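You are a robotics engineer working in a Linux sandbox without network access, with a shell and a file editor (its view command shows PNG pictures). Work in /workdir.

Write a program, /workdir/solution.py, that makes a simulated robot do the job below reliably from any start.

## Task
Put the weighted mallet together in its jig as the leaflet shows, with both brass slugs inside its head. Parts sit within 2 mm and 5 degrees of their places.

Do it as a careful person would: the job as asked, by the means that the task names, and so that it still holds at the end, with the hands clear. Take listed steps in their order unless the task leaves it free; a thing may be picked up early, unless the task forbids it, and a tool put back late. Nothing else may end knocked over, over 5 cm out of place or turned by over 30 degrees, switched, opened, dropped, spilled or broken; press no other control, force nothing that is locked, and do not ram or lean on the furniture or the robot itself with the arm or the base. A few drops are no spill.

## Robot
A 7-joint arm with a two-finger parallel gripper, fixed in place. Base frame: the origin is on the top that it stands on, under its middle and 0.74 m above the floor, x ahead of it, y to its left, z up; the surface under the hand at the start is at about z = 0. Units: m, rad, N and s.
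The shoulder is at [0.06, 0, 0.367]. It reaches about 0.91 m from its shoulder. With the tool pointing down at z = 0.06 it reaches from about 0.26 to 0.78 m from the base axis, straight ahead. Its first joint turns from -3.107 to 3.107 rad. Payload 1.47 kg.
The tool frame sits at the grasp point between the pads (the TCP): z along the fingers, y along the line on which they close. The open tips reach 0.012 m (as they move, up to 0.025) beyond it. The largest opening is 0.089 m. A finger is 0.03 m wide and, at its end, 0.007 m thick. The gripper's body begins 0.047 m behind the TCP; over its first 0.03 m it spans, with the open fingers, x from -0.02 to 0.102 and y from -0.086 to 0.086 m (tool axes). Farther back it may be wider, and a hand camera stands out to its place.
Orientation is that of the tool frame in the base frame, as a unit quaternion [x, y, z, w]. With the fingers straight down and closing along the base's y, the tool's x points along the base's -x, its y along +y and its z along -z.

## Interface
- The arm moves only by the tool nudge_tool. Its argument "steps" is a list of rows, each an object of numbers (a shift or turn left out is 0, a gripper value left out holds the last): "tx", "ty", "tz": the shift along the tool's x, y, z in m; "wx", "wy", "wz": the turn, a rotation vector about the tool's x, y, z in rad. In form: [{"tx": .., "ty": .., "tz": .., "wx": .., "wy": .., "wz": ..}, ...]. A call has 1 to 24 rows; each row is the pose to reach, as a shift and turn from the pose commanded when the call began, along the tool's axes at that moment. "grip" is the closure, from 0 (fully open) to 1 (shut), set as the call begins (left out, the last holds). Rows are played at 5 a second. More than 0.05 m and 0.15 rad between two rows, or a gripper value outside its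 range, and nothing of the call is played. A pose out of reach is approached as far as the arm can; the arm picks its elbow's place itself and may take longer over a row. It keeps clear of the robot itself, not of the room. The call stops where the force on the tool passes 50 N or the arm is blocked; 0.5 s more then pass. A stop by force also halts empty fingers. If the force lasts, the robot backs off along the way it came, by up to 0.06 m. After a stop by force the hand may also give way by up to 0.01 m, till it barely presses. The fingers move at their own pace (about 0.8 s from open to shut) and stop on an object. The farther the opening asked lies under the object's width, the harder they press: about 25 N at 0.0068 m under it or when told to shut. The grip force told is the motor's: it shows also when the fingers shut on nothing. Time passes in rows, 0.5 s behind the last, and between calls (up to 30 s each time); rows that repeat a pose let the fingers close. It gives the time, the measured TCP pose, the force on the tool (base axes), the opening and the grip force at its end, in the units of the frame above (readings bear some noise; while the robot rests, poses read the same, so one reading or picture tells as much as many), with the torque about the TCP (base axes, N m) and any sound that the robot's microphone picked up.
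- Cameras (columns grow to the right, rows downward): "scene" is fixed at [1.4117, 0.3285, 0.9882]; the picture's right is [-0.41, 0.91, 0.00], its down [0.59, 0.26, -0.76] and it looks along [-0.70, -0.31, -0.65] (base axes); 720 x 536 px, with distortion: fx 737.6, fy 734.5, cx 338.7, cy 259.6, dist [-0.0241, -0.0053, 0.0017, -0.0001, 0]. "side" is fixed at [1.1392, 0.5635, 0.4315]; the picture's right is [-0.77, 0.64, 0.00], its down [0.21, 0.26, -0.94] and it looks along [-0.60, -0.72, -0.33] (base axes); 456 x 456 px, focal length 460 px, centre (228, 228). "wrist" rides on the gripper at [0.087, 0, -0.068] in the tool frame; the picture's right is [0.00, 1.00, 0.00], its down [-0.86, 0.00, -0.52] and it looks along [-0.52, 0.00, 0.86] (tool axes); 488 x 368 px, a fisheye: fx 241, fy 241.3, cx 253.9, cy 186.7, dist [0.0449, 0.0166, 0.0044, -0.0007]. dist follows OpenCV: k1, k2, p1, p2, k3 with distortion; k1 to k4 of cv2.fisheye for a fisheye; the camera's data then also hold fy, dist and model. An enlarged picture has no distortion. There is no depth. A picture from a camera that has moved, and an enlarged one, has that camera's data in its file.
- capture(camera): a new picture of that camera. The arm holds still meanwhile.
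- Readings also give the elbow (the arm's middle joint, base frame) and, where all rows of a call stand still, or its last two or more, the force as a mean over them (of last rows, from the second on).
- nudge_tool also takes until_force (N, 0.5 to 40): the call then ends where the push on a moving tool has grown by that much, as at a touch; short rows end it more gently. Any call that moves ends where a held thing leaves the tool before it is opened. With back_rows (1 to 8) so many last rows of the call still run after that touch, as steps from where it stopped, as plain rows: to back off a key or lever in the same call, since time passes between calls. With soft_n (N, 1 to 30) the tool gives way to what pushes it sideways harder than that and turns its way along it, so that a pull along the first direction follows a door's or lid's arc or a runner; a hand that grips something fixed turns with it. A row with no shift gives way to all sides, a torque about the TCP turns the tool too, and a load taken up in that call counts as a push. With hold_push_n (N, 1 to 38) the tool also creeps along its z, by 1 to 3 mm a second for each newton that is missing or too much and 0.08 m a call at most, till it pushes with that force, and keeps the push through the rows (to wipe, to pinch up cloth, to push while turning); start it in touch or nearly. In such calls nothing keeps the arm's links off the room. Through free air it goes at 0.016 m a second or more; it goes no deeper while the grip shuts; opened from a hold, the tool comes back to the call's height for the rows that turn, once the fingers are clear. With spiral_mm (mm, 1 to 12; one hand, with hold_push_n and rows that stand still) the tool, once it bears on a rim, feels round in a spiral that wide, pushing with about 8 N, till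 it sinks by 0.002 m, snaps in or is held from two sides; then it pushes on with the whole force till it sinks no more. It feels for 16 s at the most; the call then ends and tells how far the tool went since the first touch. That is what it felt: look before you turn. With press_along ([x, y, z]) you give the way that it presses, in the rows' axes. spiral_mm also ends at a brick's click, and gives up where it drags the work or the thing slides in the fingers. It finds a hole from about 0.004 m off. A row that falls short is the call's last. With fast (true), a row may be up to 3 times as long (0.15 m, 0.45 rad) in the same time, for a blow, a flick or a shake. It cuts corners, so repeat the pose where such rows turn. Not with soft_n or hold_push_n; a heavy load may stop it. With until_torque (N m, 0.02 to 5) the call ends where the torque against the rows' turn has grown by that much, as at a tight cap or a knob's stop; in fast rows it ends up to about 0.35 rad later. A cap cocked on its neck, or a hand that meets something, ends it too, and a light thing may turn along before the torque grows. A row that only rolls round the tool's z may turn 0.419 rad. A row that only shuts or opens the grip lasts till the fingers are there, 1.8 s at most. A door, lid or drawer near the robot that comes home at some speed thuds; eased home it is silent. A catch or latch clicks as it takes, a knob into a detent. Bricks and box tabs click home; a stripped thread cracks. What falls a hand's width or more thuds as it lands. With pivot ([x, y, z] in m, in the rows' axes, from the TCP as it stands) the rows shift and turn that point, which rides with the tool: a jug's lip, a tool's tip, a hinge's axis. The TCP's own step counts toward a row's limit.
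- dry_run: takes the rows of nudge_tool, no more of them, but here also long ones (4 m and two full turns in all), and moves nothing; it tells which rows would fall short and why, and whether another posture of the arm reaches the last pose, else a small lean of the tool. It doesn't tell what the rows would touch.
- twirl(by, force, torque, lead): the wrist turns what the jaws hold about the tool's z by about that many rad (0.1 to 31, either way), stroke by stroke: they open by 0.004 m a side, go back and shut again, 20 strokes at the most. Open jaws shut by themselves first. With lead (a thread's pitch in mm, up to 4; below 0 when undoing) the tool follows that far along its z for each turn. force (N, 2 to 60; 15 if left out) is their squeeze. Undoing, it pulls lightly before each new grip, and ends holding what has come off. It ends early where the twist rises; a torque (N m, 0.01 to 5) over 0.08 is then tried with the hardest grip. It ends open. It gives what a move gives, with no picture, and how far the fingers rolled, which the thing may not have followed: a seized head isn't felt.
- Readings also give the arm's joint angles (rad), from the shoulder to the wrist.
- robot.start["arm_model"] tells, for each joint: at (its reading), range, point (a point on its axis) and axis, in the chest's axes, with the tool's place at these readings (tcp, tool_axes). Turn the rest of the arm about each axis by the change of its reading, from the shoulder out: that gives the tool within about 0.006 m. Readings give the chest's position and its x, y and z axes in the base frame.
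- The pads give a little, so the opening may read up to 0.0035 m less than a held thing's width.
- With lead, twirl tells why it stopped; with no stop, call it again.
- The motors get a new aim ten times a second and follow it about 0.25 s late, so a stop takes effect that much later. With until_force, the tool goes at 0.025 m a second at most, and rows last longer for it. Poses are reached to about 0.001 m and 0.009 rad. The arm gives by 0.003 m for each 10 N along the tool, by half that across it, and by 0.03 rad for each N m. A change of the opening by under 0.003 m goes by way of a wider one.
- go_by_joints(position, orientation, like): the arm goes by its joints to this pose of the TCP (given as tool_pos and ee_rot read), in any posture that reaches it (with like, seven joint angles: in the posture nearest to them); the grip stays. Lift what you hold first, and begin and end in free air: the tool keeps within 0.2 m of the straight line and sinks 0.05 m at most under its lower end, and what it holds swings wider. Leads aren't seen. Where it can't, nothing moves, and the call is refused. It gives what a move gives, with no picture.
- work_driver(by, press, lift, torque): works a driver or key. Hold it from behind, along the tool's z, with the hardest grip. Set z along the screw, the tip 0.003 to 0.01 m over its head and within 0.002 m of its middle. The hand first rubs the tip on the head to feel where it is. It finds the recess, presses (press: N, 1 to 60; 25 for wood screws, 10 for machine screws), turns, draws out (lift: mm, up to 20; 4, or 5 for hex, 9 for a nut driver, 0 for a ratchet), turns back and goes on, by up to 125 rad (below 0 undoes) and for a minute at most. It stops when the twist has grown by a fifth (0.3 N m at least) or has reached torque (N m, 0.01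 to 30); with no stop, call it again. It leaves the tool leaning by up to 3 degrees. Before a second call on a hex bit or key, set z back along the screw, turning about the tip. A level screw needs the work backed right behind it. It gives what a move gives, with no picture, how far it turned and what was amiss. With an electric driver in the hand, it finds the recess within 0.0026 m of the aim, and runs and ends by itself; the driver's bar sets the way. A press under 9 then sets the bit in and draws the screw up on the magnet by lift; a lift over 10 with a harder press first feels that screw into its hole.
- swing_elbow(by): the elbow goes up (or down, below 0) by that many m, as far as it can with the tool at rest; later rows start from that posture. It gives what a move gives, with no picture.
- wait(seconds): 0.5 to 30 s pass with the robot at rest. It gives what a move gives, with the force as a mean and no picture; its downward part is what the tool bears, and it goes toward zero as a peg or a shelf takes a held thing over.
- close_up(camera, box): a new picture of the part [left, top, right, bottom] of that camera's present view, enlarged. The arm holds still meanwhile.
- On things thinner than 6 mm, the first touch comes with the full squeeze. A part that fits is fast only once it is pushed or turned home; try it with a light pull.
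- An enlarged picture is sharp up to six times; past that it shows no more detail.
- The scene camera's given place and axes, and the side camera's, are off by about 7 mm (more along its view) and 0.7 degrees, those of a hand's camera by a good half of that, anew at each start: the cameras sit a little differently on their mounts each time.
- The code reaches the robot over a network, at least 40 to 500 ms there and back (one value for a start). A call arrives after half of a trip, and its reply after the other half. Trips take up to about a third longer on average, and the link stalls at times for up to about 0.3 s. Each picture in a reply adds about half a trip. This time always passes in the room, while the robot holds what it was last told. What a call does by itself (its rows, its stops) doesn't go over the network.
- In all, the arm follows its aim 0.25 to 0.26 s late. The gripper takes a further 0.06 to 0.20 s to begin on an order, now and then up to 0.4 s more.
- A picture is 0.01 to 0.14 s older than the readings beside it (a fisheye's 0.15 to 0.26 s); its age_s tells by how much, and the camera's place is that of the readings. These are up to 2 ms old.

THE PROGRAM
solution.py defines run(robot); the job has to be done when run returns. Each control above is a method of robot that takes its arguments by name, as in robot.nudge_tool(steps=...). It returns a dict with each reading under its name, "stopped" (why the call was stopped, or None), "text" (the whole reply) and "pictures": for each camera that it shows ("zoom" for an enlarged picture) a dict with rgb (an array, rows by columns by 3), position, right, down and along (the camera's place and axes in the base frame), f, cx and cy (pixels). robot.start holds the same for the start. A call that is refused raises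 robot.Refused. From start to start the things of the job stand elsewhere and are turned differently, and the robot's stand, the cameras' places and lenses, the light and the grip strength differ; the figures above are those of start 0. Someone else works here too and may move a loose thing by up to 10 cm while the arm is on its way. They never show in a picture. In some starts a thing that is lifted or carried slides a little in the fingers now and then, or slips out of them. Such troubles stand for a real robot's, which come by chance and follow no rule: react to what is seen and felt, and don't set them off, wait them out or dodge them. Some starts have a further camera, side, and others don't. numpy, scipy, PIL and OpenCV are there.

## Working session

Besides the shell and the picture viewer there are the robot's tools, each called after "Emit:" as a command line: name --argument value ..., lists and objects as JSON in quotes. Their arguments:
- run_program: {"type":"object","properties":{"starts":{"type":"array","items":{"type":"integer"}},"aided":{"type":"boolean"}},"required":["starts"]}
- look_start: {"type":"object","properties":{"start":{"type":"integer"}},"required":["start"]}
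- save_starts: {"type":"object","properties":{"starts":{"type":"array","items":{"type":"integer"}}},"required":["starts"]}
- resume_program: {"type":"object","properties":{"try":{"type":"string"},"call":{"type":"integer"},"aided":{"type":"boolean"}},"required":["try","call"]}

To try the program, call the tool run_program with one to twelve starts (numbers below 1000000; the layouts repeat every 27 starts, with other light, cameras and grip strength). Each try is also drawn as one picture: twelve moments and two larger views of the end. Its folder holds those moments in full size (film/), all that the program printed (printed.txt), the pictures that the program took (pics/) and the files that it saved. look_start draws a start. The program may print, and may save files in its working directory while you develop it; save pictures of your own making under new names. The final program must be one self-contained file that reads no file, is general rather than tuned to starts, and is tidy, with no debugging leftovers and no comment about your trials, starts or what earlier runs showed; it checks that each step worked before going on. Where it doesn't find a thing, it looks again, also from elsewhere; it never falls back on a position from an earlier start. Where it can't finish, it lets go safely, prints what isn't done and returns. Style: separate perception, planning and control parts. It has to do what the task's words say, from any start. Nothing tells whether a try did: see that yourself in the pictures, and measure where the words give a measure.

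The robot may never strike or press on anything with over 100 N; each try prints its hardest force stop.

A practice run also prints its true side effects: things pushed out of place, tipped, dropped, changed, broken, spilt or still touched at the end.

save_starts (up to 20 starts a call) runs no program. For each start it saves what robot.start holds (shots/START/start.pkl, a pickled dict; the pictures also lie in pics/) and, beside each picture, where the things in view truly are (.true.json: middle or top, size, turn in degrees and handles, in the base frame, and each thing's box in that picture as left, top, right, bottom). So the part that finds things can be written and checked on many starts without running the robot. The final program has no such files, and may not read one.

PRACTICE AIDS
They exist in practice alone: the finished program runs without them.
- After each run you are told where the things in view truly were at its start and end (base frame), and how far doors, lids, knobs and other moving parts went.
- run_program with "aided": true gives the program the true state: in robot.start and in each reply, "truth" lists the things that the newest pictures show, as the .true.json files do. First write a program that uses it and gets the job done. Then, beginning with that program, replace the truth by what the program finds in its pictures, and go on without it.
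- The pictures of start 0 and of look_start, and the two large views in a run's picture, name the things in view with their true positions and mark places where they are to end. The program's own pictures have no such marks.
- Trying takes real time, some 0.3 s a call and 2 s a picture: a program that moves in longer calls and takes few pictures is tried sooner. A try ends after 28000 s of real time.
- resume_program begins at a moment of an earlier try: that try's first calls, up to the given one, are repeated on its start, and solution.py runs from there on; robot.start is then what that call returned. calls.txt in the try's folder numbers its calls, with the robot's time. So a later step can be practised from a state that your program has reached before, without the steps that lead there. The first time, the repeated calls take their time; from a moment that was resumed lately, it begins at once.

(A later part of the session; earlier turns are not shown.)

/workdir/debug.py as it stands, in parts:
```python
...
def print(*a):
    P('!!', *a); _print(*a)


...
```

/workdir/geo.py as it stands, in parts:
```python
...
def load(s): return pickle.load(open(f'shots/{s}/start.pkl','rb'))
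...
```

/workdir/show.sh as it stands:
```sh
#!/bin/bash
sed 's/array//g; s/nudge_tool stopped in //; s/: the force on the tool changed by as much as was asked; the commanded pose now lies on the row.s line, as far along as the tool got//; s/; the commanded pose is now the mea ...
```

```bash
cd /workdir && ./show.sh 019_start36 135 | awk '$1>=437' | grep -vE 'suspects|held|stop row|seated' | tail -n +8 | awk 'NR>28' | head -22; echo; ./show.sh 019_start32 220 | head -24; sed -n 1,14p runs/019_start32/calls.txt
```

```text
724 1399s fallen handle False sup 0.00 n 53 jig 441.8 -416.7 173.5 tilt 33 e -279.7 144.5 154.5 true tilt 90 cpu 3.0
728 1408s fallen handle False sup 0.00 n 62 jig 375.8 -390.8 204. tilt 23 e -213.8 118.4 185. true tilt 90 cpu 3.2
771 1502s fallen handle False sup 0.00 n 104 jig -260.9 -363.9 230.7 tilt 36 e 422.8 89.3 211.7 true tilt 90 cpu 3.5
776 1513s fallen handle False sup 0.06 n 308 jig -252.5 -309.1 183.3 tilt 69 e 414.2 34.6 164.3 true tilt 90 cpu 6.8
792 1543s fallen handle False sup 0.00 n 0 jig 429.5 -288.4 12. tilt 0 e -267.8 16.2 -7. true tilt 90 cpu 0.4
797 1553s fallen handle False sup 0.30 n 161 jig 414.7 -379.9 185.6 tilt 42 e -252.8 107.6 166.6 true tilt 90 cpu 6.4
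815 1591s !! handle: the handle is not to be seen
846 1658s fallen handle False sup 0.00 n 0 jig 397. -249.1 12. tilt 0 e -235.4 -23.2 -7. true tilt 90 cpu 0.4
850 1663s fallen handle False sup 0.00 n 0 jig 397. -249.1 12. tilt 0 e -235.4 -23.2 -7. true tilt 90 cpu 0.3
878 1702s fallen handle False sup 0.00 n 0 jig 313.7 -325.7 12. tilt 0 e -151.9 53.1 -7. true tilt 90 cpu 0.4
883 1710s fallen handle False sup 0.09 n 260 jig 361.6 -288.1 180.1 tilt 28 e -199.9 15.7 161.1 true tilt 90 cpu 5.6
913 1789s fallen handle False sup 0.00 n 0 jig -61.7 -324.6 12. tilt 0 e 223.5 50.8 -7. true tilt 90 cpu 0.4
917 1795s fallen handle False sup 0.00 n 0 jig -61.7 -324.6 12. tilt 0 e 223.5 50.8 -7. true tilt 90 cpu 0.4
932 1815s fallen handle False sup 0.07 n 200 jig 177.4 -494.7 76.6 tilt 38 e -15. 221.6 57.6 true tilt 90 cpu 6.4
937 1831s fallen handle False sup 0.08 n 224 jig 267.4 -465.2 196.3 tilt 84 e -105.1 192.5 177.3 true tilt 90 cpu 7.4
959 1872s fallen handle False sup 0.07 n 230 jig -243.8 -272. 186.3 tilt 44 e 405.4 -2.4 167.3 true tilt 90 cpu 4.4
963 1882s fallen handle False sup 0.08 n 284 jig -260. -329.4 178.6 tilt 59 e 421.8 54.9 159.6 true tilt 90 cpu 5.2
978 1908s fallen handle False sup 0.00 n 133 jig 164.8 -390.2 180.3 tilt 2 e -2.8 117.1 161.3 true tilt 90 cpu 5.2
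983 1923s fallen handle False sup 0.11 n 292 jig 36.7 -235.6 195.5 tilt 84 e 124.8 -38. 176.5 true tilt 90 cpu 8.8
999 1956s fallen handle False sup 0.00 n 0 jig 166.6 -323.6 12. tilt 0 e -4.8 50.5 -7. true tilt 90 cpu 0.4
1003 1962s fallen handle False sup 0.00 n 94 jig 116.2 -288.3 246.6 tilt 53 e 45.4 15. 227.6 true tilt 90 cpu 6.0
1020 1994s fallen handle False sup 0.00 n 0 jig 508.6 -262.5 12. tilt 0 e -347. -9.4 -7. true tilt 90 cpu 0.5

1 2s backdrop False sup 0.17 n 240 leaflet -70.6 291. 1 e 100.3 6. 0. wall 0.0 0 cpu 3.9
5 11s sight True sup 0.83 n 267 -0. 1.8 -3.1 2.2 6.1 3.5 jig 412.9 222.7 -179.70 doubt 12.0
11 11s scan wrist cpu 4.6 +cheek0.636 0.233 e-7.3 -1.9 -0. +cheek0.526 0.363 e-7.7 -2. -0. +core0.666 0.369 e-7.8 -2.3 -0. +handle0.676 0.117 e-6.9 -1.2 -0. 
16 23s sight True sup 0.97 n 280 -4.6 0.8 -3. 2.8 0.5 4.8 jig 420.4 225.2 -179.88 doubt 2.0
23 23s scan wrist cpu 3.2 +dowel0.17 0.415 e 0.2 0.2 -0. +core0.741 0.03 e 1.7 -0.2 -0. +slug0.121 0.307 e 0.3 -0.4 -0.5 +slug0.046 0.274 e 0.3 -0.5 -0.5 +rack0.149 0.415 e-0.1 -0.3 -0. 
25 32s stop go_by_joints the arm was blocked forearm on something outside F 0.6 0.4 -0.1
25 32s !! jig: the arm was stopped the arm was blocked forearm on something outside
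26 33s backdrop True sup 0.52 n 159 leaflet 27.4 303.8 12 e None wall 0.474 2 cpu 4.2
30 40s sight True sup 0.94 n 244 -4.6 0.9 -3.3 3. 0.4 5.4 jig 420.5 225.2 -179.92 doubt 1.7
31 40s scan wrist cpu 0.5 +dowel0.211 0.415 e-0.6 0.2 -0. +dowel0.127 0.415 e-0.6 0.4 -0. +dowel0.086 0.415 e-0.1 0.4 -0. 
36 47s sight True sup 0.89 n 248 -4.6 0.8 -3.3 2.7 0.5 5. jig 420.4 225.3 -179.91 doubt 1.5
40 51s sight True sup 0.91 n 258 -4.5 0.9 -3.5 3.2 0.3 5.2 jig 420.3 225.2 -179.93 doubt 1.4
45 57s sight True sup 0.96 n 254 -4.5 1. -3.5 3.3 0.2 5.1 jig 420.4 225.2 -179.92 doubt 1.4
45 57s backdrop True sup 0.98 n 400 leaflet 39.9 299.1 11 e -0.1 2. -0. wall 0.458 -1 cpu 5.6
50 68s sight True sup 0.92 n 297 -3.9 0.8 -3.2 3.1 -0.6 6.7 jig 420.3 225. 179.99 doubt 0.8
54 73s sight True sup 0.90 n 245 -3.7 0.8 -3.1 2.9 -0.9 6.8 jig 420.4 225. 179.97 doubt 0.7
58 78s sight True sup 0.88 n 292 -3.8 1. -3. 3.4 -0.9 5.5 jig 420.4 225.2 -179.96 doubt 0.6
63 84s measure True sup 1.00 n 427 e 0.3 0.4 0. 
69 95s stop row 9: the held thing left the tool F 0.5 -0.1 0.2
69 95s !! lower cheek: the cheek has left the fingers
73 100s scan wrist cpu 0.2 -cheek
73 100s suspects wrist cheek 0.532 0.376
85 112s fallen cheek True sup 0.89 n 561 jig -117.4 -148. 8. tilt 0 e 0.7 0.3 0. true tilt 0 cpu 2.3
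90 125s scan wrist cpu 0.2 +cheek0.538 0.373 e0.7 0.3 0. 
1 1.6 s nudge_tool
2 10.2 s go_by_joints
3 11.3 s wait
4 11.3 s capture
5 12.1 s close_up
6 13.0 s close_up
7 13.5 s close_up
8 14.5 s close_up
9 14.7 s close_up
10 16.3 s close_up
11 17.2 s close_up
12 19.9 s go_by_joints
13 21.8 s go_by_joints
14 22.8 s wait
```

View /workdir/runs/019_start32/film.png

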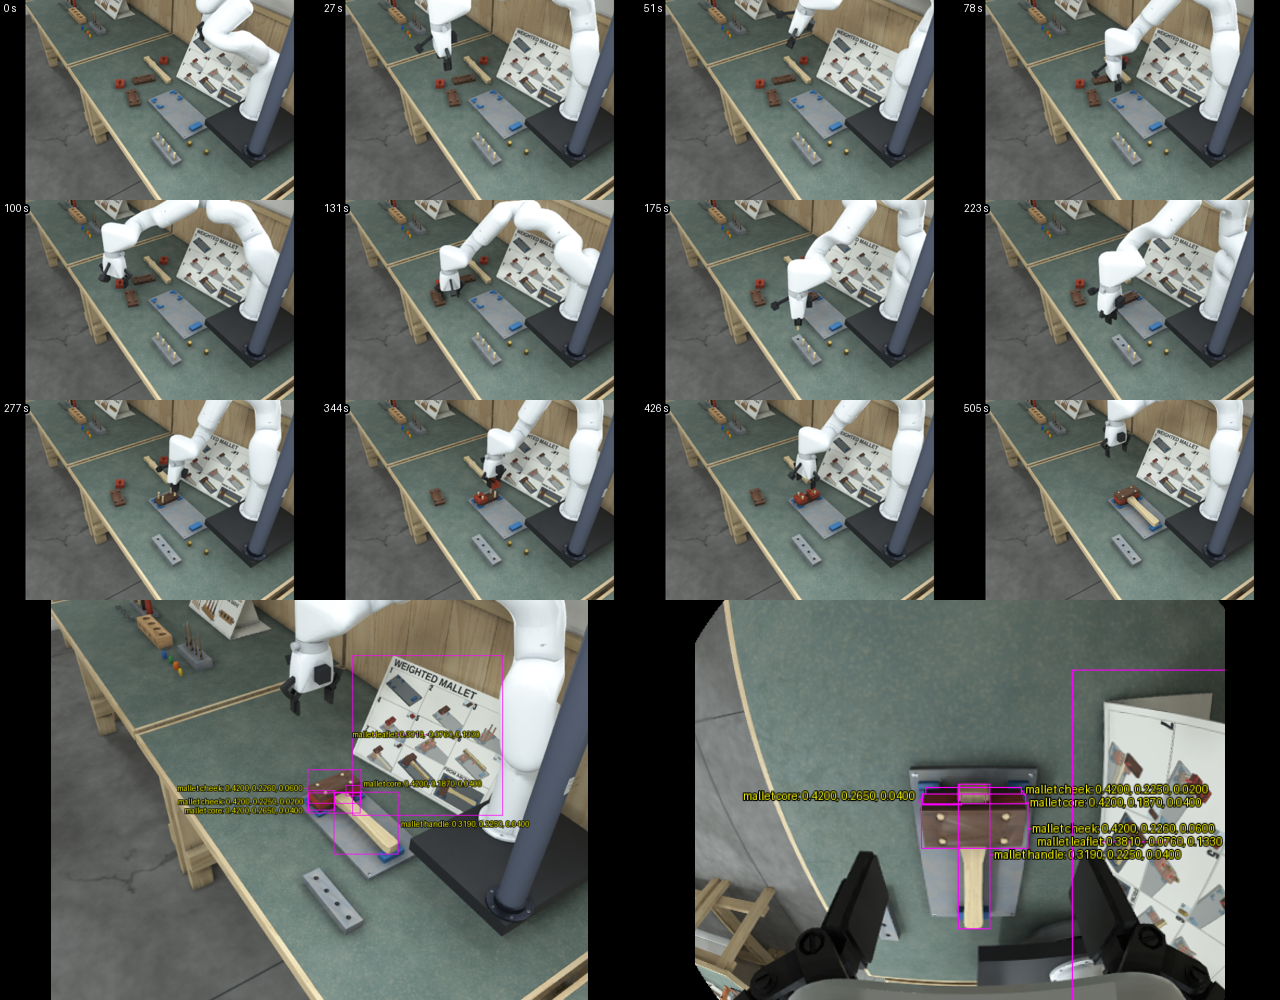

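```bash
cd /workdir && for d in runs/01[6789]_start*; do n=$(basename $d); echo -n "${n#*start}: "; ./show.sh $n 200 | grep backdrop | sed 's/.*backdrop//; s/cpu.*//; s/ n [0-9]* leaflet//; s/ e .* wall/ W/; s/sup//' | tr '\n' '|'; echo; done | sort -n | uniq | awk -F: '!s[$1]++'; python3 - <<'P'
import json,glob
for f in sorted(glob.glob('/workdir/runs/019_start32/pics/*wrist.json'))[:5]: m=json.load(open(f)); print(f[-14:], [round(x,2) for x in m['position']], [round(x,2) for x in m['along']])
P
```

```text
0:  True  0.62 102.8 320.1 2 W 0.457 1 | True  0.92 95.5 313.1 1 W 0.46 0 |
2:  True  0.63 99.3 309.2 0 W 0.458 2 | True  0.85 93.8 299.5 0 W 0.471 2 |
3:  True  0.55 -65.9 234.8 -3 W 0.0 0 | True  0.98 -61.6 231.8 -3 W 0.0 0 |
4:  True  0.48 95.6 296.8 -5 W 0.507 4 | True  0.89 104.3 308.3 -6 W 0.485 3 |
5:  True  0.47 37. 301.2 12 W 0.518 9 | True  0.91 40. 299.6 12 W 0.447 1 |
6:  True  0.55 54.6 321.2 4 W 0.414 -1 | True  0.92 57. 322.3 4 W 0.474 1 |
7:  True  0.49 128.3 317.4 3 W 0.46 -1 | True  0.98 117.9 305.8 3 W 0.468 0 |
8:  False  0.36 61.9 389.8 1 W 0.0 0 | True  0.95 57.3 342.3 3 W 0.459 -2 |
9:  True  0.66 31.7 275.9 4 W 0.45 1 | True  0.75 28.4 270. 4 W 0.456 0 |
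10:  True  0.76 76.6 329.8 -2 W 0.451 0 | True  0.89 73. 327.3 -2 W 0.46 -1 |
11:  True  0.69 129.8 245.4 3 W 0.482 1 | True  0.77 126.3 250.3 4 W 0.474 -1 |
12:  True  0.50 101.5 317. 8 W 0.461 -1 | True  0.84 97.9 316.5 9 W 0.459 1 |
13:  True  0.60 143.1 296.4 -6 W 0.484 0 | True  0.84 146. 295.5 -5 W 0.508 4 |
14:  True  0.49 49.3 341.5 -1 W 0.434 -3 | True  0.79 40.6 337.1 -1 W 0.489 -2 |
15:  True  0.62 45.5 347.6 -3 W 0.452 0 | True  0.89 60. 339.8 -3 W 0.458 0 |
16:  True  0.58 -51.3 285.2 10 W 0.464 -1 | True  0.99 -34. 284.7 10 W 0.461 -1 |
17:  True  0.50 -29.4 324.3 11 W 0.463 1 | True  0.82 -33.5 328.7 7 W 0.48 0 |
18:  True  0.49 22.7 299.6 7 W 0.425 1 | True  0.97 27.9 303.3 7 W 0.464 1 |
19:  True  0.68 -82.6 299.7 -1 W 0.481 2 | True  0.67 -83.1 281.5 1 W 0.463 1 |
27:  True  0.68 98.6 311.9 2 W 0.471 -1 | True  0.96 95.4 314.3 1 W 0.473 0 |
28:  True  0.44 88.9 266.6 1 W 0.449 -2 | True  0.71 98.5 263.1 -2 W 0.461 1 |
30:  True  0.71 -56.9 235.1 -4 W 0.482 5 | True  0.81 -61. 229.9 -3 W 0.454 3 |
31:  True  0.51 112. 307.4 -2 W 0.437 -4 | True  0.78 105.6 309.1 -6 W 0.486 2 |
32:  False  0.17 -70.6 291. 1 W 0.0 0 | True  0.52 27.4 303.8 12 W 0.474 2 | True  0.98 39.9 299.1 11 W 0.458 -1 |
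34:  False  0.33 108.8 312.8 -1 W 0.0 0 | True  0.94 118.2 305.3 3 W 0.468 0 |
35:  True  0.65 58.3 342.4 2 W 0.436 -1 | True  0.91 57. 341.7 2 W 0.47 -1 |
36:  True  0.51 48.5 266.1 4 W 0.465 1 | True  0.83 28.2 269.8 4 W 0.456 0 |
38:  True  0.71 124.5 249.9 3 W 0.462 0 | True  0.88 125.6 250.1 3 W 0.473 -1 |
41:  True  0.49 49.3 351.3 -2 W 0.444 3 | True  0.87 41. 335.9 -1 W 0.452 1 |
46:  True  0.70 -80. 270. 0 W 0.463 0 | True  0.91 -85.8 280. 0 W 0.462 0 |
000_wrist.json [0.37, -0.06, 0.35] [0.52, 0.0, -0.86]
005_wrist.json [0.54, -0.1, 0.47] [-0.26, 0.45, -0.86]
018_wrist.json [0.41, 0.55, 0.42] [-0.09, -0.51, -0.85]
035_wrist.json [0.11, 0.44, 0.42] [0.39, -0.33, -0.86]
042_wrist.json [0.61, 0.01, 0.42] [-0.39, 0.33, -0.86]
```

```bash
cd /workdir && ./show.sh 019_start36 150 | awk '$1>=437 && $1<=722' | grep -vE 'held|stop row|seated' | cut -c1-125 | awk 'NR<=7 || NR>30' | head -30; ls runs/019_start36/film | tail -3
```

```text
437 808s measure True sup 1.00 n 264 e 2.5 1. -0.2
443 820s take handle True tilt 0 w 23.6 cost 0.1 
450 829s release at -80.2 -274.2 18.2 F 0.5 0.2 0.5
452 833s detour handle True cpu 38
456 867s scan wrist cpu 0.2 +handle0.501 0.399LYING e 1.9 0.1 -0.2
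457 867s measure True sup 1.00 n 265 e 2.3 0.2 -0.2
463 878s take handle True tilt 0 w 23.7 cost 0.2 
560 1103s fallen handle False sup 0.00 n 0 jig 398.5 -249. 12. tilt 0 e -236.9 -23.3 -7. true tilt 90 cpu 0.3
563 1108s suspects wrist handle 
566 1111s suspects wrist handle 0.36 0.445
579 1130s fallen handle False sup 0.00 n 0 jig 62.3 -319.4 12. tilt 0 e 99.5 46. -7. true tilt 90 cpu 0.4
583 1136s fallen handle False sup 0.11 n 318 jig 1.5 -421.6 158.1 tilt 39 e 160.6 147.9 139.1 true tilt 90 cpu 5.6
586 1145s suspects wrist handle 
589 1148s suspects wrist handle 
592 1152s suspects wrist handle 
595 1156s suspects wrist handle -0.228 0.259
602 1179s suspects wrist handle 
606 1186s suspects wrist handle 
609 1192s suspects wrist handle 
613 1198s suspects wrist handle 0.603 0.391
626 1218s fallen handle False sup 0.00 n 0 jig -181. -266.6 12. tilt 0 e 342.6 -7.7 -7. true tilt 90 cpu 0.4
630 1224s fallen handle False sup 0.35 n 227 jig -203.3 -154.5 200.2 tilt 46 e 364.5 -119.9 181.2 true tilt 90 cpu 5.8
633 1234s suspects wrist handle 0.227 0.451
645 1250s fallen handle False sup 0.00 n 0 jig 194.3 -325.2 12. tilt 0 e -32.5 52.2 -7. true tilt 90 cpu 0.4
650 1260s fallen handle False sup 0.00 n 80 jig -39.7 -544.7 20.7 tilt 79 e 202.2 270.9 1.7 true tilt 90 cpu 5.6
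654 1271s suspects wrist handle 
658 1278s suspects wrist handle 
662 1284s suspects wrist handle 
666 1292s suspects wrist handle -0.207 0.423
679 1310s fallen handle False sup 0.00 n 0 jig 629. -295.6 12. tilt 0 e -467.3 24.1 -7. true tilt 90 cpu 0.4
09_3247s.png
10_3720s.png
11_4163s.png
```

```bash
cd /workdir && ls && wc -l src/*.py && cat build.sh && cat sum.sh show.sh ed.py
```

```text
all_src.py
body.py
build.sh
colors.py
debug.py
dev.py
ed.py
exp_head.py
exphead.py
geo.py
lay.py
measure.py
mkresume.py
mont.py
pics
relog.py
rodcases.pkl
runs
shots
show.sh
slugcases.pkl
solution.py
src
start0
sum.sh
t_blk.py
t_dbg.py
t_fal.py
t_fal2.py
t_far.py
t_find.py
t_gap.py
t_h.py
t_held.py
t_hfit.py
t_m.py
t_misc.py
t_plan.py
t_rod.py
t_rod2.py
t_rod3.py
t_sl2.py
t_slide.py
t_slug.py
t_slug2.py
t_slug3.py
t_v.py
v
   168 src/a_geometry.py
   243 src/b_models.py
   272 src/c_vision.py
   376 src/d_finding.py
   244 src/e_eyes.py
   167 src/f_kinematics.py
   316 src/g_planning.py
   347 src/h_control.py
   268 src/i_job.py
  2401 total
#!/bin/bash
# build.sh [final]
cd /workdir; python3 - "$1" <<'P'
import glob, sys
s = '\n\n\n'.join(open(f).read().strip('\n') for f in sorted(glob.glob('src/*.py'))) + '\n'
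if sys.argv[1] != 'final': s += open('debug.py').read().replace('DROPS = 0.0', 'DROPS = ' + (sys.argv[1] or '0'))
compile(s, 'solution.py', 'exec'); open('solution.py', 'w').write(s); print(s.count('\n'), 'lines')
P
python3 -m pyflakes solution.py 2>/dev/null | head
#!/bin/bash
# short summary of runs: sum.sh 016
for d in $(ls -d runs/$1_start* | sort -t t -k3 -n); do n=$(basename $d); echo "== $n  stops $(grep -c '   stop' $d/dbg.txt) helds $(grep -c '  held' $d/dbg.txt) None $(grep -c 'held.*None' $d/dbg.txt) refused $(grep -c REFUSED $d/dbg.txt) $(grep 'end real' $d/dbg.txt)"; ./show.sh $n ${2:-140} | grep -E '!!|CRASH|DROP|detour|fallen|seated handle' | grep -v 'put together' | head -${3:-12}; done
#!/bin/bash
sed 's/array//g; s/nudge_tool stopped in //; s/: the force on the tool changed by as much as was asked; the commanded pose now lies on the row.s line, as far along as the tool got//; s/; the commanded pose is now the measured one//; s/[][(),'"'"']//g; s/  */ /g' runs/$1/dbg.txt | cut -c1-${2:-170}
def edit(p, *pairs):
    p = '/workdir/' + p; s = open(p).read()
    for a, b in pairs:
        assert s.count(a) == 1, (p, s.count(a), a[:80])
        s = s.replace(a, b)
    open(p, 'w').write(s)
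def cut(p, start, end, new):
    """replace from start up to (not including) end; end None = to the file's end"""
    p = '/workdir/' + p; s = open(p).read()
    assert s.count(start) == 1, (p, s.count(start), start)
    i = s.index(start); j = len(s) if end is None else s.index(end, i + 1)
    open(p, 'w').write(s[:i] + new + s[j:])
```

```bash
cd /workdir && cat src/a_geometry.py src/b_models.py
```

```text
"""Puts the weighted mallet together in its jig, in the order of the leaflet:
lower cheek, four dowels, two cores, two brass slugs, handle, upper cheek.

The file has five parts: geometry and the models of the things, perception,
planning, control, and the job that joins them. Poses are 4 x 4 matrices in the
base frame; units are m, rad and N.
"""
import copy
import functools
import itertools
from contextlib import suppress
from dataclasses import dataclass, field, replace

import cv2
import numpy as np
from scipy import ndimage
from scipy.optimize import least_squares
from scipy.sparse.csgraph import dijkstra
from scipy.spatial.transform import Rotation

# =============================================================================
# Geometry
# =============================================================================

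X, Y, Z = np.eye(3)
DEG = np.pi / 180


class Trouble(Exception):
    """A step did not work out."""


def unit(v):
    v = np.asarray(v, float)
    return v / np.maximum(np.linalg.norm(v, axis=-1, keepdims=True), 1e-12)


def turn(vector):
    """The rotation matrix of a rotation vector."""
    return Rotation.from_rotvec(vector).as_matrix()


def turn_of(matrix):
    """The rotation vector of a rotation matrix."""
    return Rotation.from_matrix(matrix).as_rotvec()


def swing_between(a, b):
    """The least rotation that takes one direction to another."""
    axis = np.cross(a, b)
    return turn(unit(axis) * np.arctan2(np.linalg.norm(axis), a @ b))


def pose_of(position=(0, 0, 0), rotation=np.eye(3)):
    pose = np.eye(4)
    pose[:3, :3], pose[:3, 3] = rotation, position
    return pose


def flat_pose(x, y, z, yaw=0.0):
    return pose_of((x, y, z), turn(Z * yaw))


def inverse(pose):
    return pose_of(-pose[:3, :3].T @ pose[:3, 3], pose[:3, :3].T)


def moved(pose, points):
    return np.asarray(points) @ pose[:3, :3].T + pose[:3, 3]


def shifted(pose, by):
    return pose_of(pose[:3, 3] + by, pose[:3, :3])


def nudged(pose, twist):
    """The pose shifted and turned about its own origin, along the outer axes."""
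    return pose_of(pose[:3, 3] + twist[:3], turn(twist[3:]) @ pose[:3, :3])


def scattered(poses, twists, axes=np.eye(3)):
    """Each of many poses nudged by its own twist, along the given axes."""
    result = poses.copy()
    result[:, :3, 3] += twists[:, :3] @ axes.T
    result[:, :3, :3] = turn(twists[:, 3:] @ axes.T) @ poses[:, :3, :3]
    return result


def twist_to(start, end):
    """The twist that nudges start to end."""
    return np.r_[end[:3, 3] - start[:3, 3], turn_of(end[:3, :3] @ start[:3, :3].T)]


def gap(a, b):
    """Distance and angle between two poses."""
    twist = twist_to(a, b)
    return np.linalg.norm(twist[:3]), np.linalg.norm(twist[3:])


def is_near(a, b, distance, angle):
    """Whether two poses lie within that distance and that angle of each other."""
    return bool(np.all(np.array(gap(a, b)) < (distance, angle)))


def yaw_of(pose):
    return np.arctan2(pose[1, 0], pose[0, 0])


def upmost_axis(pose):
    """That one of a pose's own axes, or their opposites, which points most nearly up."""
    nearest = np.abs(pose[2, :3]).argmax()
    return np.eye(3)[nearest] * np.sign(pose[2, nearest])


def grid(*ranges):
    """All combinations of the given values, one to a row."""
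    return np.array(list(itertools.product(*ranges)), float)


@dataclass
class Box:
    """A box; with a rounding, the space within that distance of it."""
    pose: np.ndarray
    half: np.ndarray
    rounding: float = 0.0

    @staticmethod
    def between(low, high, rounding=0.0):
        low, high = np.array(low, float), np.array(high, float)
        return Box(pose_of((low + high) / 2), np.abs(high - low) / 2, rounding)

    def at(self, pose):
        return Box(pose @ self.pose, self.half, self.rounding)

    def grown(self, by):
        return Box(self.pose, self.half, self.rounding + by)

    def widened(self, by):
        """Grown on its level only."""
        return Box(self.pose, self.half + by * (1 - np.abs(self.pose[2, :3])), self.rounding)

    def corners(self):
        return moved(self.pose, grid(*[(-1, 1)] * 3) * (self.half + self.rounding))

    def distance(self, points):
        """Signed distance of the points from the box."""
        over = np.abs((points - self.pose[:3, 3]) @ self.pose[:3, :3]) - self.half
        outside = np.maximum(over, 0)
        return (np.sqrt(np.einsum('...i,...i', outside, outside)) - self.rounding
                + np.minimum(np.maximum(np.maximum(over[..., 0], over[..., 1]), over[..., 2]), 0))


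def hidden(eye, points, boxes):
    """Which points lie behind one of the boxes, seen from the eye."""
    result = np.zeros(len(points), bool)
    if not len(boxes):
        return result
    poses, halves = np.array([box.pose for box in boxes]), np.array([box.half + box.rounding for box in boxes])
    distances = np.linalg.norm(points - eye, axis=1)
    rays, middles = (points - eye) / distances[:, None], poses[:, :3, 3] - eye
    aside = np.sum(middles ** 2, axis=1) - np.maximum(rays @ middles.T, 0) ** 2
    ray, box = np.nonzero(aside < np.sum(halves ** 2, axis=1))
    middle = np.einsum('bi,bij->bj', middles, poses[:, :3, :3])[box]
    way = np.einsum('ni,nij->nj', rays[ray], poses[box, :3, :3]) + 1e-12
    a, b = (middle - halves[box]) / way, (middle + halves[box]) / way
    enter, leave = np.minimum(a, b).max(1), np.maximum(a, b).min(1)
    result[ray[(enter < leave) & (enter > 0) & (enter < distances[ray] - 0.002)]] = True
    return result
# =============================================================================
# Models of the things
# =============================================================================

HALF_TURNS = [np.eye(3)] + [turn(axis * np.pi) for axis in (X, Y, Z)]
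ROD_TURNS = [flip @ turn(Z * angle) for flip in HALF_TURNS[:2] for angle in np.arange(24) * 15 * DEG]
COUNTERSINK = 0.001


def circle(radius, level, count=24):
    angles = np.arange(count) * 2 * np.pi / count
    return np.column_stack([radius * np.cos(angles), radius * np.sin(angles), np.full(count, level)])


def block(low, high):
    return Box.between(low, high).corners()


def rod(radius, length, bevel):
    return np.vstack([circle(r, side * z) for side in (-1, 1)
                      for r, z in ((radius, length / 2 - bevel), (radius - bevel, length / 2))])


def bar(stations, height=0.024, bevel=0.0013):
    """A piece with bevelled edges whose half widths are given at stations along x."""
    ends = {stations[0][0]: bevel, stations[-1][0]: -bevel}
    return [point for x, half in stations for a in (-1, 1) for b in (-1, 1)
            for point in ((x, a * half, b * (height / 2 - bevel)),
                          (x + ends.get(x, 0), a * (half - bevel), b * height / 2))]


def post(x, y, radius, low, high):
    """A box that is rounded into an upright rod."""
    return Box.between((x, y, low + radius / 2), (x, y, high - radius / 2), radius)


class Shape:
    """A thing made of convex pieces, with round holes through it along its z.

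    turns are the rotations that leave it looking the same; lies are the ways, other than
    upright, in which it can come to rest; waist is its size where it is gripped; haze is
    how unsharp its outline looks.
    """

    def __init__(self, name, colour, pieces, holes=(), boxes=None, turns=(np.eye(3),), lies=(), waist=None,
                 haze=0.0001):
        self.name, self.colour, self.haze = name, colour, haze
        self.turns = [pose_of(rotation=rotation) for rotation in turns]
        self.rests = [np.eye(3)] + [turn(axis * np.pi / 2) for axis in lies]
        self.is_round = len(turns) > 4
        groups = [np.asarray(piece, float) for piece in pieces]
        low, high = np.vstack(groups).min(0), np.vstack(groups).max(0)
        self.size = high - low
        self.waist = self.size if waist is None else np.array(waist)
        self.boxes = boxes or [Box.between(group.min(0), group.max(0)) for group in groups]
        inside = np.vstack([moved(box.pose, grid(*[np.linspace(-0.6, 0.6, 5)] * 2, (0.3, 0.8)) * (box.half + box.rounding))
                            for box in self.boxes])
        sides = []
        for x, y, radius in holes:
            inside = inside[np.hypot(inside[:, 0] - x, inside[:, 1] - y) > radius + 0.004]
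            for side, level in ((1, high[2] - COUNTERSINK), (-1, low[2] + COUNTERSINK)):
                groups.append(circle(radius, level)[::side] + (x, y, 0))
                sides.append(side)
        self.corners, self.inside = np.vstack(groups), inside
        indices = np.split(np.arange(len(self.corners)), np.cumsum([len(group) for group in groups])[:-1])
        self.pieces = indices[:len(pieces)]
        self.rims = list(zip(indices[len(pieces):], sides))

    def boxes_at(self, pose):
        return [box.at(pose) for box in self.boxes]

    def extent(self, axis):
        """The size where it is gripped, along one of its own axes."""
        return abs(self.waist @ axis)

    def rest_of(self, pose):
        """The way of resting that is nearest to this pose."""
        return max(self.rests, key=lambda rest: abs(rest[2] @ pose[2, :3]))

    def lowest(self, pose):
        return moved(pose, self.corners)[:, 2].min()

    def nearest_turn(self, pose, wanted):
        """The pose among those that look like this one which is turned least from the wanted one."""
        if self.is_round:
            axis = pose[:3, 2] * (1 if pose[:3, 2] @ wanted[:3, 2] >= 0 else -1)
            return pose_of(pose[:3, 3], swing_between(wanted[:3, 2], axis) @ wanted[:3, :3])
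        return min((pose @ same for same in self.turns), key=lambda option: gap(option, wanted)[1])


# The jig's frame lies on the bench under the middle of the head, with x along the handle.
JIG_TOP = 0.012
HOLE_X, HOLE_Y = 0.0185, 0.0385
NECK_TO_MIDDLE = 0.1016
RACK_SLOTS = [pose_of((x, 0, 0.022)) for x in (-0.063, -0.021, 0.021, 0.063)]


def _stops():
    profile = [(0, 0.0117), (0.0097, 0.0117), (0.0097, 0.0201), (0.002, 0.0201), (0, 0.0175)]
    for a, b in grid((-1, 1), (-1, 1)):
        yield [(a * (0.0287 + u), b * y, z) for u, z in profile for y in (0.0452, 0.0729)]
        yield [(a * x, b * (0.0632 + u), z) for u, z in profile for x in (0.0127, 0.0287)]


STOPS = Shape('jig', 'blue', [*_stops(), block((0.2253, -0.029, JIG_TOP), (0.2493, 0.029, 0.029))])
JIG_PLATE = Shape('jig plate', 'grey', [block((-0.0545, -0.0845, 0), (0.2645, 0.0845, JIG_TOP))])
RACK = Shape('rack', 'grey', [block((-0.085, -0.022, -0.011), (0.085, 0.022, 0.011))], turns=HALF_TURNS[::3])
CHEEK = Shape('cheek', 'walnut', [block((-0.028, -0.0625, -0.008), (0.028, 0.0625, 0.008))],
              [(a * HOLE_X, b * HOLE_Y, 0.0053) for a in (-1, 1) for b in (-1, 1)], turns=HALF_TURNS, lies=[Y])
CORE = Shape('core', 'red', [block((-0.028, -0.024, -0.012), (0.028, 0.024, 0.012))],
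             [(-HOLE_X, 0, 0.0053), (HOLE_X, 0, 0.0053), (0, 0, 0.0094)], turns=HALF_TURNS, lies=[X, Y])
DOWEL = Shape('dowel', 'maple', [rod(0.005, 0.056, 0.0013)], boxes=[post(0, 0, 0.005, -0.027, 0.027)],
              turns=ROD_TURNS, lies=[Y])
SLUG = Shape('slug', 'brass', [rod(0.009, 0.023, 0.001)], boxes=[post(0, 0, 0.009, -0.009, 0.009)],
             turns=ROD_TURNS, lies=[Y], haze=0.00025)
HANDLE = Shape('handle', 'maple',
               [bar([(-0.1435, 0.0163), (-0.1404, 0.0188), (-0.132, 0.0188)]),
                bar([(-0.136, 0.0137), (-0.0673, 0.0137)]),
                bar([(-0.0713, 0.0187), (-0.0617, 0.0187), (-0.0267, 0.0133)]),
                bar([(-0.0287, 0.0133), (0.0475, 0.0138)]),
                bar([(0.0455, 0.0138), (0.1235, 0.0173), (0.1384, 0.0158), (0.1435, 0.0109)])],
               turns=HALF_TURNS[:2], lies=[X], waist=(0.287, 0.0274, 0.024))
PART_COUNTS = {CHEEK: 2, DOWEL: 4, CORE: 2, SLUG: 2, HANDLE: 1}

# The leaflet is a board that leans back on a foot, facing its frame's -y.
BOARD_POSE = pose_of((0, -0.0945, 0.001), turn(X * 60 * DEG))
BOARD = Box.between((-0.21, 0, -0.002), (0.21, 0.304, 0.002)).at(BOARD_POSE)
LEAFLET = Shape('leaflet', 'grey', [BOARD.corners()],
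                boxes=[BOARD, Box.between((-0.21, -0.0965, 0), (0.21, 0.0965, 0.004)),
                       Box.between((-0.17, 0, 0), (0.17, 0.09, 0.16))])
LEAFLET_TOP = BOARD.corners()[:, 2].max()
WALL = Box.between((-2, 0, -0.1), (2, 0.3, 2))

# The robot's own stand: plate, pedestal, pole and the column of the arm.
SHOULDER = np.array([0.06, 0, 0.367])
FARTHEST = 0.93     # nothing beyond this distance from the shoulder belongs to the job
STAND = [Box.between((-0.135, -0.135, 0.065), (0.135, 0.21, 0.1)),
         Box.between((-0.075, -0.075, 0), (0.075, 0.075, 0.02), 0.035),
         post(-0.1, 0.17, 0.045, 0.1, 0.13), post(-0.1, 0.17, 0.03, 0.1, 1.5),
         post(0.06, 0, 0.063, 0.1, 0.42)]

# The hand, in the tool's frame.
CAMERA_MOUNT = pose_of((0.0866, 0, -0.0673), np.column_stack([Y, unit((-0.8557, 0, -0.5175)),
                                                              unit((-0.5175, 0, 0.8557))]))
FULL_OPENING = 0.089
PAD_HALF_WIDTH, PAD_LENGTH, PAD_THICKNESS = 0.015, 0.037, 0.007


def tip_reach(opening):
    """How far the finger tips reach beyond the TCP; they swing on links 55 mm long."""
    return np.sqrt(0.055 ** 2 - (opening / 2 - 0.009) ** 2) - 0.03


def hand_blinds(opening):
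    """Boxes round what the hand hides from its own camera."""
    half, tip = opening / 2, tip_reach(opening)
    boxes = [Box.between((-0.025, -0.09, -0.15), (0.021, 0.09, -0.046))]
    for side in (-1, 1):
        boxes += [Box.between((-0.016, side * (half - 0.0006), -0.05), (0.016, side * (half + 0.008), tip + 0.001)),
                  Box.between((-0.01, side * half, -0.05), (0.01, side * (half + 0.015), tip - 0.008)),
                  Box.between((-0.015, side * half * 0.6, -0.05), (0.015, side * (half + 0.035), tip - 0.04))]
    return boxes


@dataclass(eq=False)
class Thing:
    shape: Shape
    pose: np.ndarray
    doubt: float = 0.0      # how far off the pose may be

    @property
    def position(self):
        return self.pose[:3, 3]

    def boxes(self):
        return self.shape.boxes_at(self.pose)


@dataclass
class Berth:
    """A place of a part, and how far the part has to rise straight up to be free of it."""
    pose: np.ndarray
    rise: float = 0.008


class World:
    """Where everything is, as far as is known."""

    def __init__(self):
        self.jig = self.leaflet = self.wall = None
        self.backdrop_doubt = 0.05
        self.cruise_level = LEAFLET_TOP + 0.02      # the hand and what it carries travel above this
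        self.rack = None
        self.loose = []
        self.built = []
        self.gone = []          # parts that are no longer where they were seen
        self.fallen = None      # a part that has left the hand and may lie anyhow, as it was last known

    def fixtures(self):
        return STOPS.boxes_at(self.jig) + JIG_PLATE.boxes_at(self.jig) if self.jig is not None else []

    def backdrop(self):
        boxes = LEAFLET.boxes_at(self.leaflet) if self.leaflet is not None else []
        return boxes + ([WALL.at(self.wall)] if self.wall is not None else [])

    def things(self, but=()):
        return [thing for thing in self.loose + self.built + [self.rack] if thing and thing not in but]

    def blinds(self, but=()):
        """What may hide something from a camera."""
        return self.backdrop() + self.fixtures() + [box for thing in self.things(but) for box in thing.boxes()]

    def loose_of(self, shape):
        return [thing for thing in self.loose if thing.shape is shape]

    def missing(self, shape):
        return PART_COUNTS[shape] - sum(thing.shape is shape for thing in self.loose + self.built)

    def floor_under(self, point):
        """The level of the bench, or of the jig's plate, at this point."""
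        on_jig = self.jig is not None and JIG_PLATE.boxes_at(self.jig)[0].distance(np.r_[point[:2], 0.005]) < 0
        return JIG_TOP if on_jig else 0.0

    def is_racked(self, thing):
        return (thing.shape is DOWEL and self.rack is not None and abs(thing.pose[2, 2]) > 0.9
                and self.rack.boxes()[0].distance(thing.position) < 0.018)

    def companions(self, thing):
        """The thing and those that move with it."""
        racked = [other for other in self.loose if self.is_racked(other)]
        return racked + [self.rack] if self.rack and thing in racked + [self.rack] else [thing]

    def forget(self, thing):
        """Strikes out a thing that is not where it was thought to be."""
        gone = self.companions(thing)
        self.gone += [other for other in self.loose if other in gone]
        self.loose = [other for other in self.loose if other not in gone]
        self.rack = None if self.rack in gone else self.rack

    def is_workplace(self, point):
        """Whether a part of the job may lie at this point."""
        return (np.linalg.norm(point[:2] - SHOULDER[:2]) < FARTHEST and np.linalg.norm(point - self.jig[:3, 3]) < 0.9
                and (self.wall is None or moved(inverse(self.wall), point)[1] < 0))
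```

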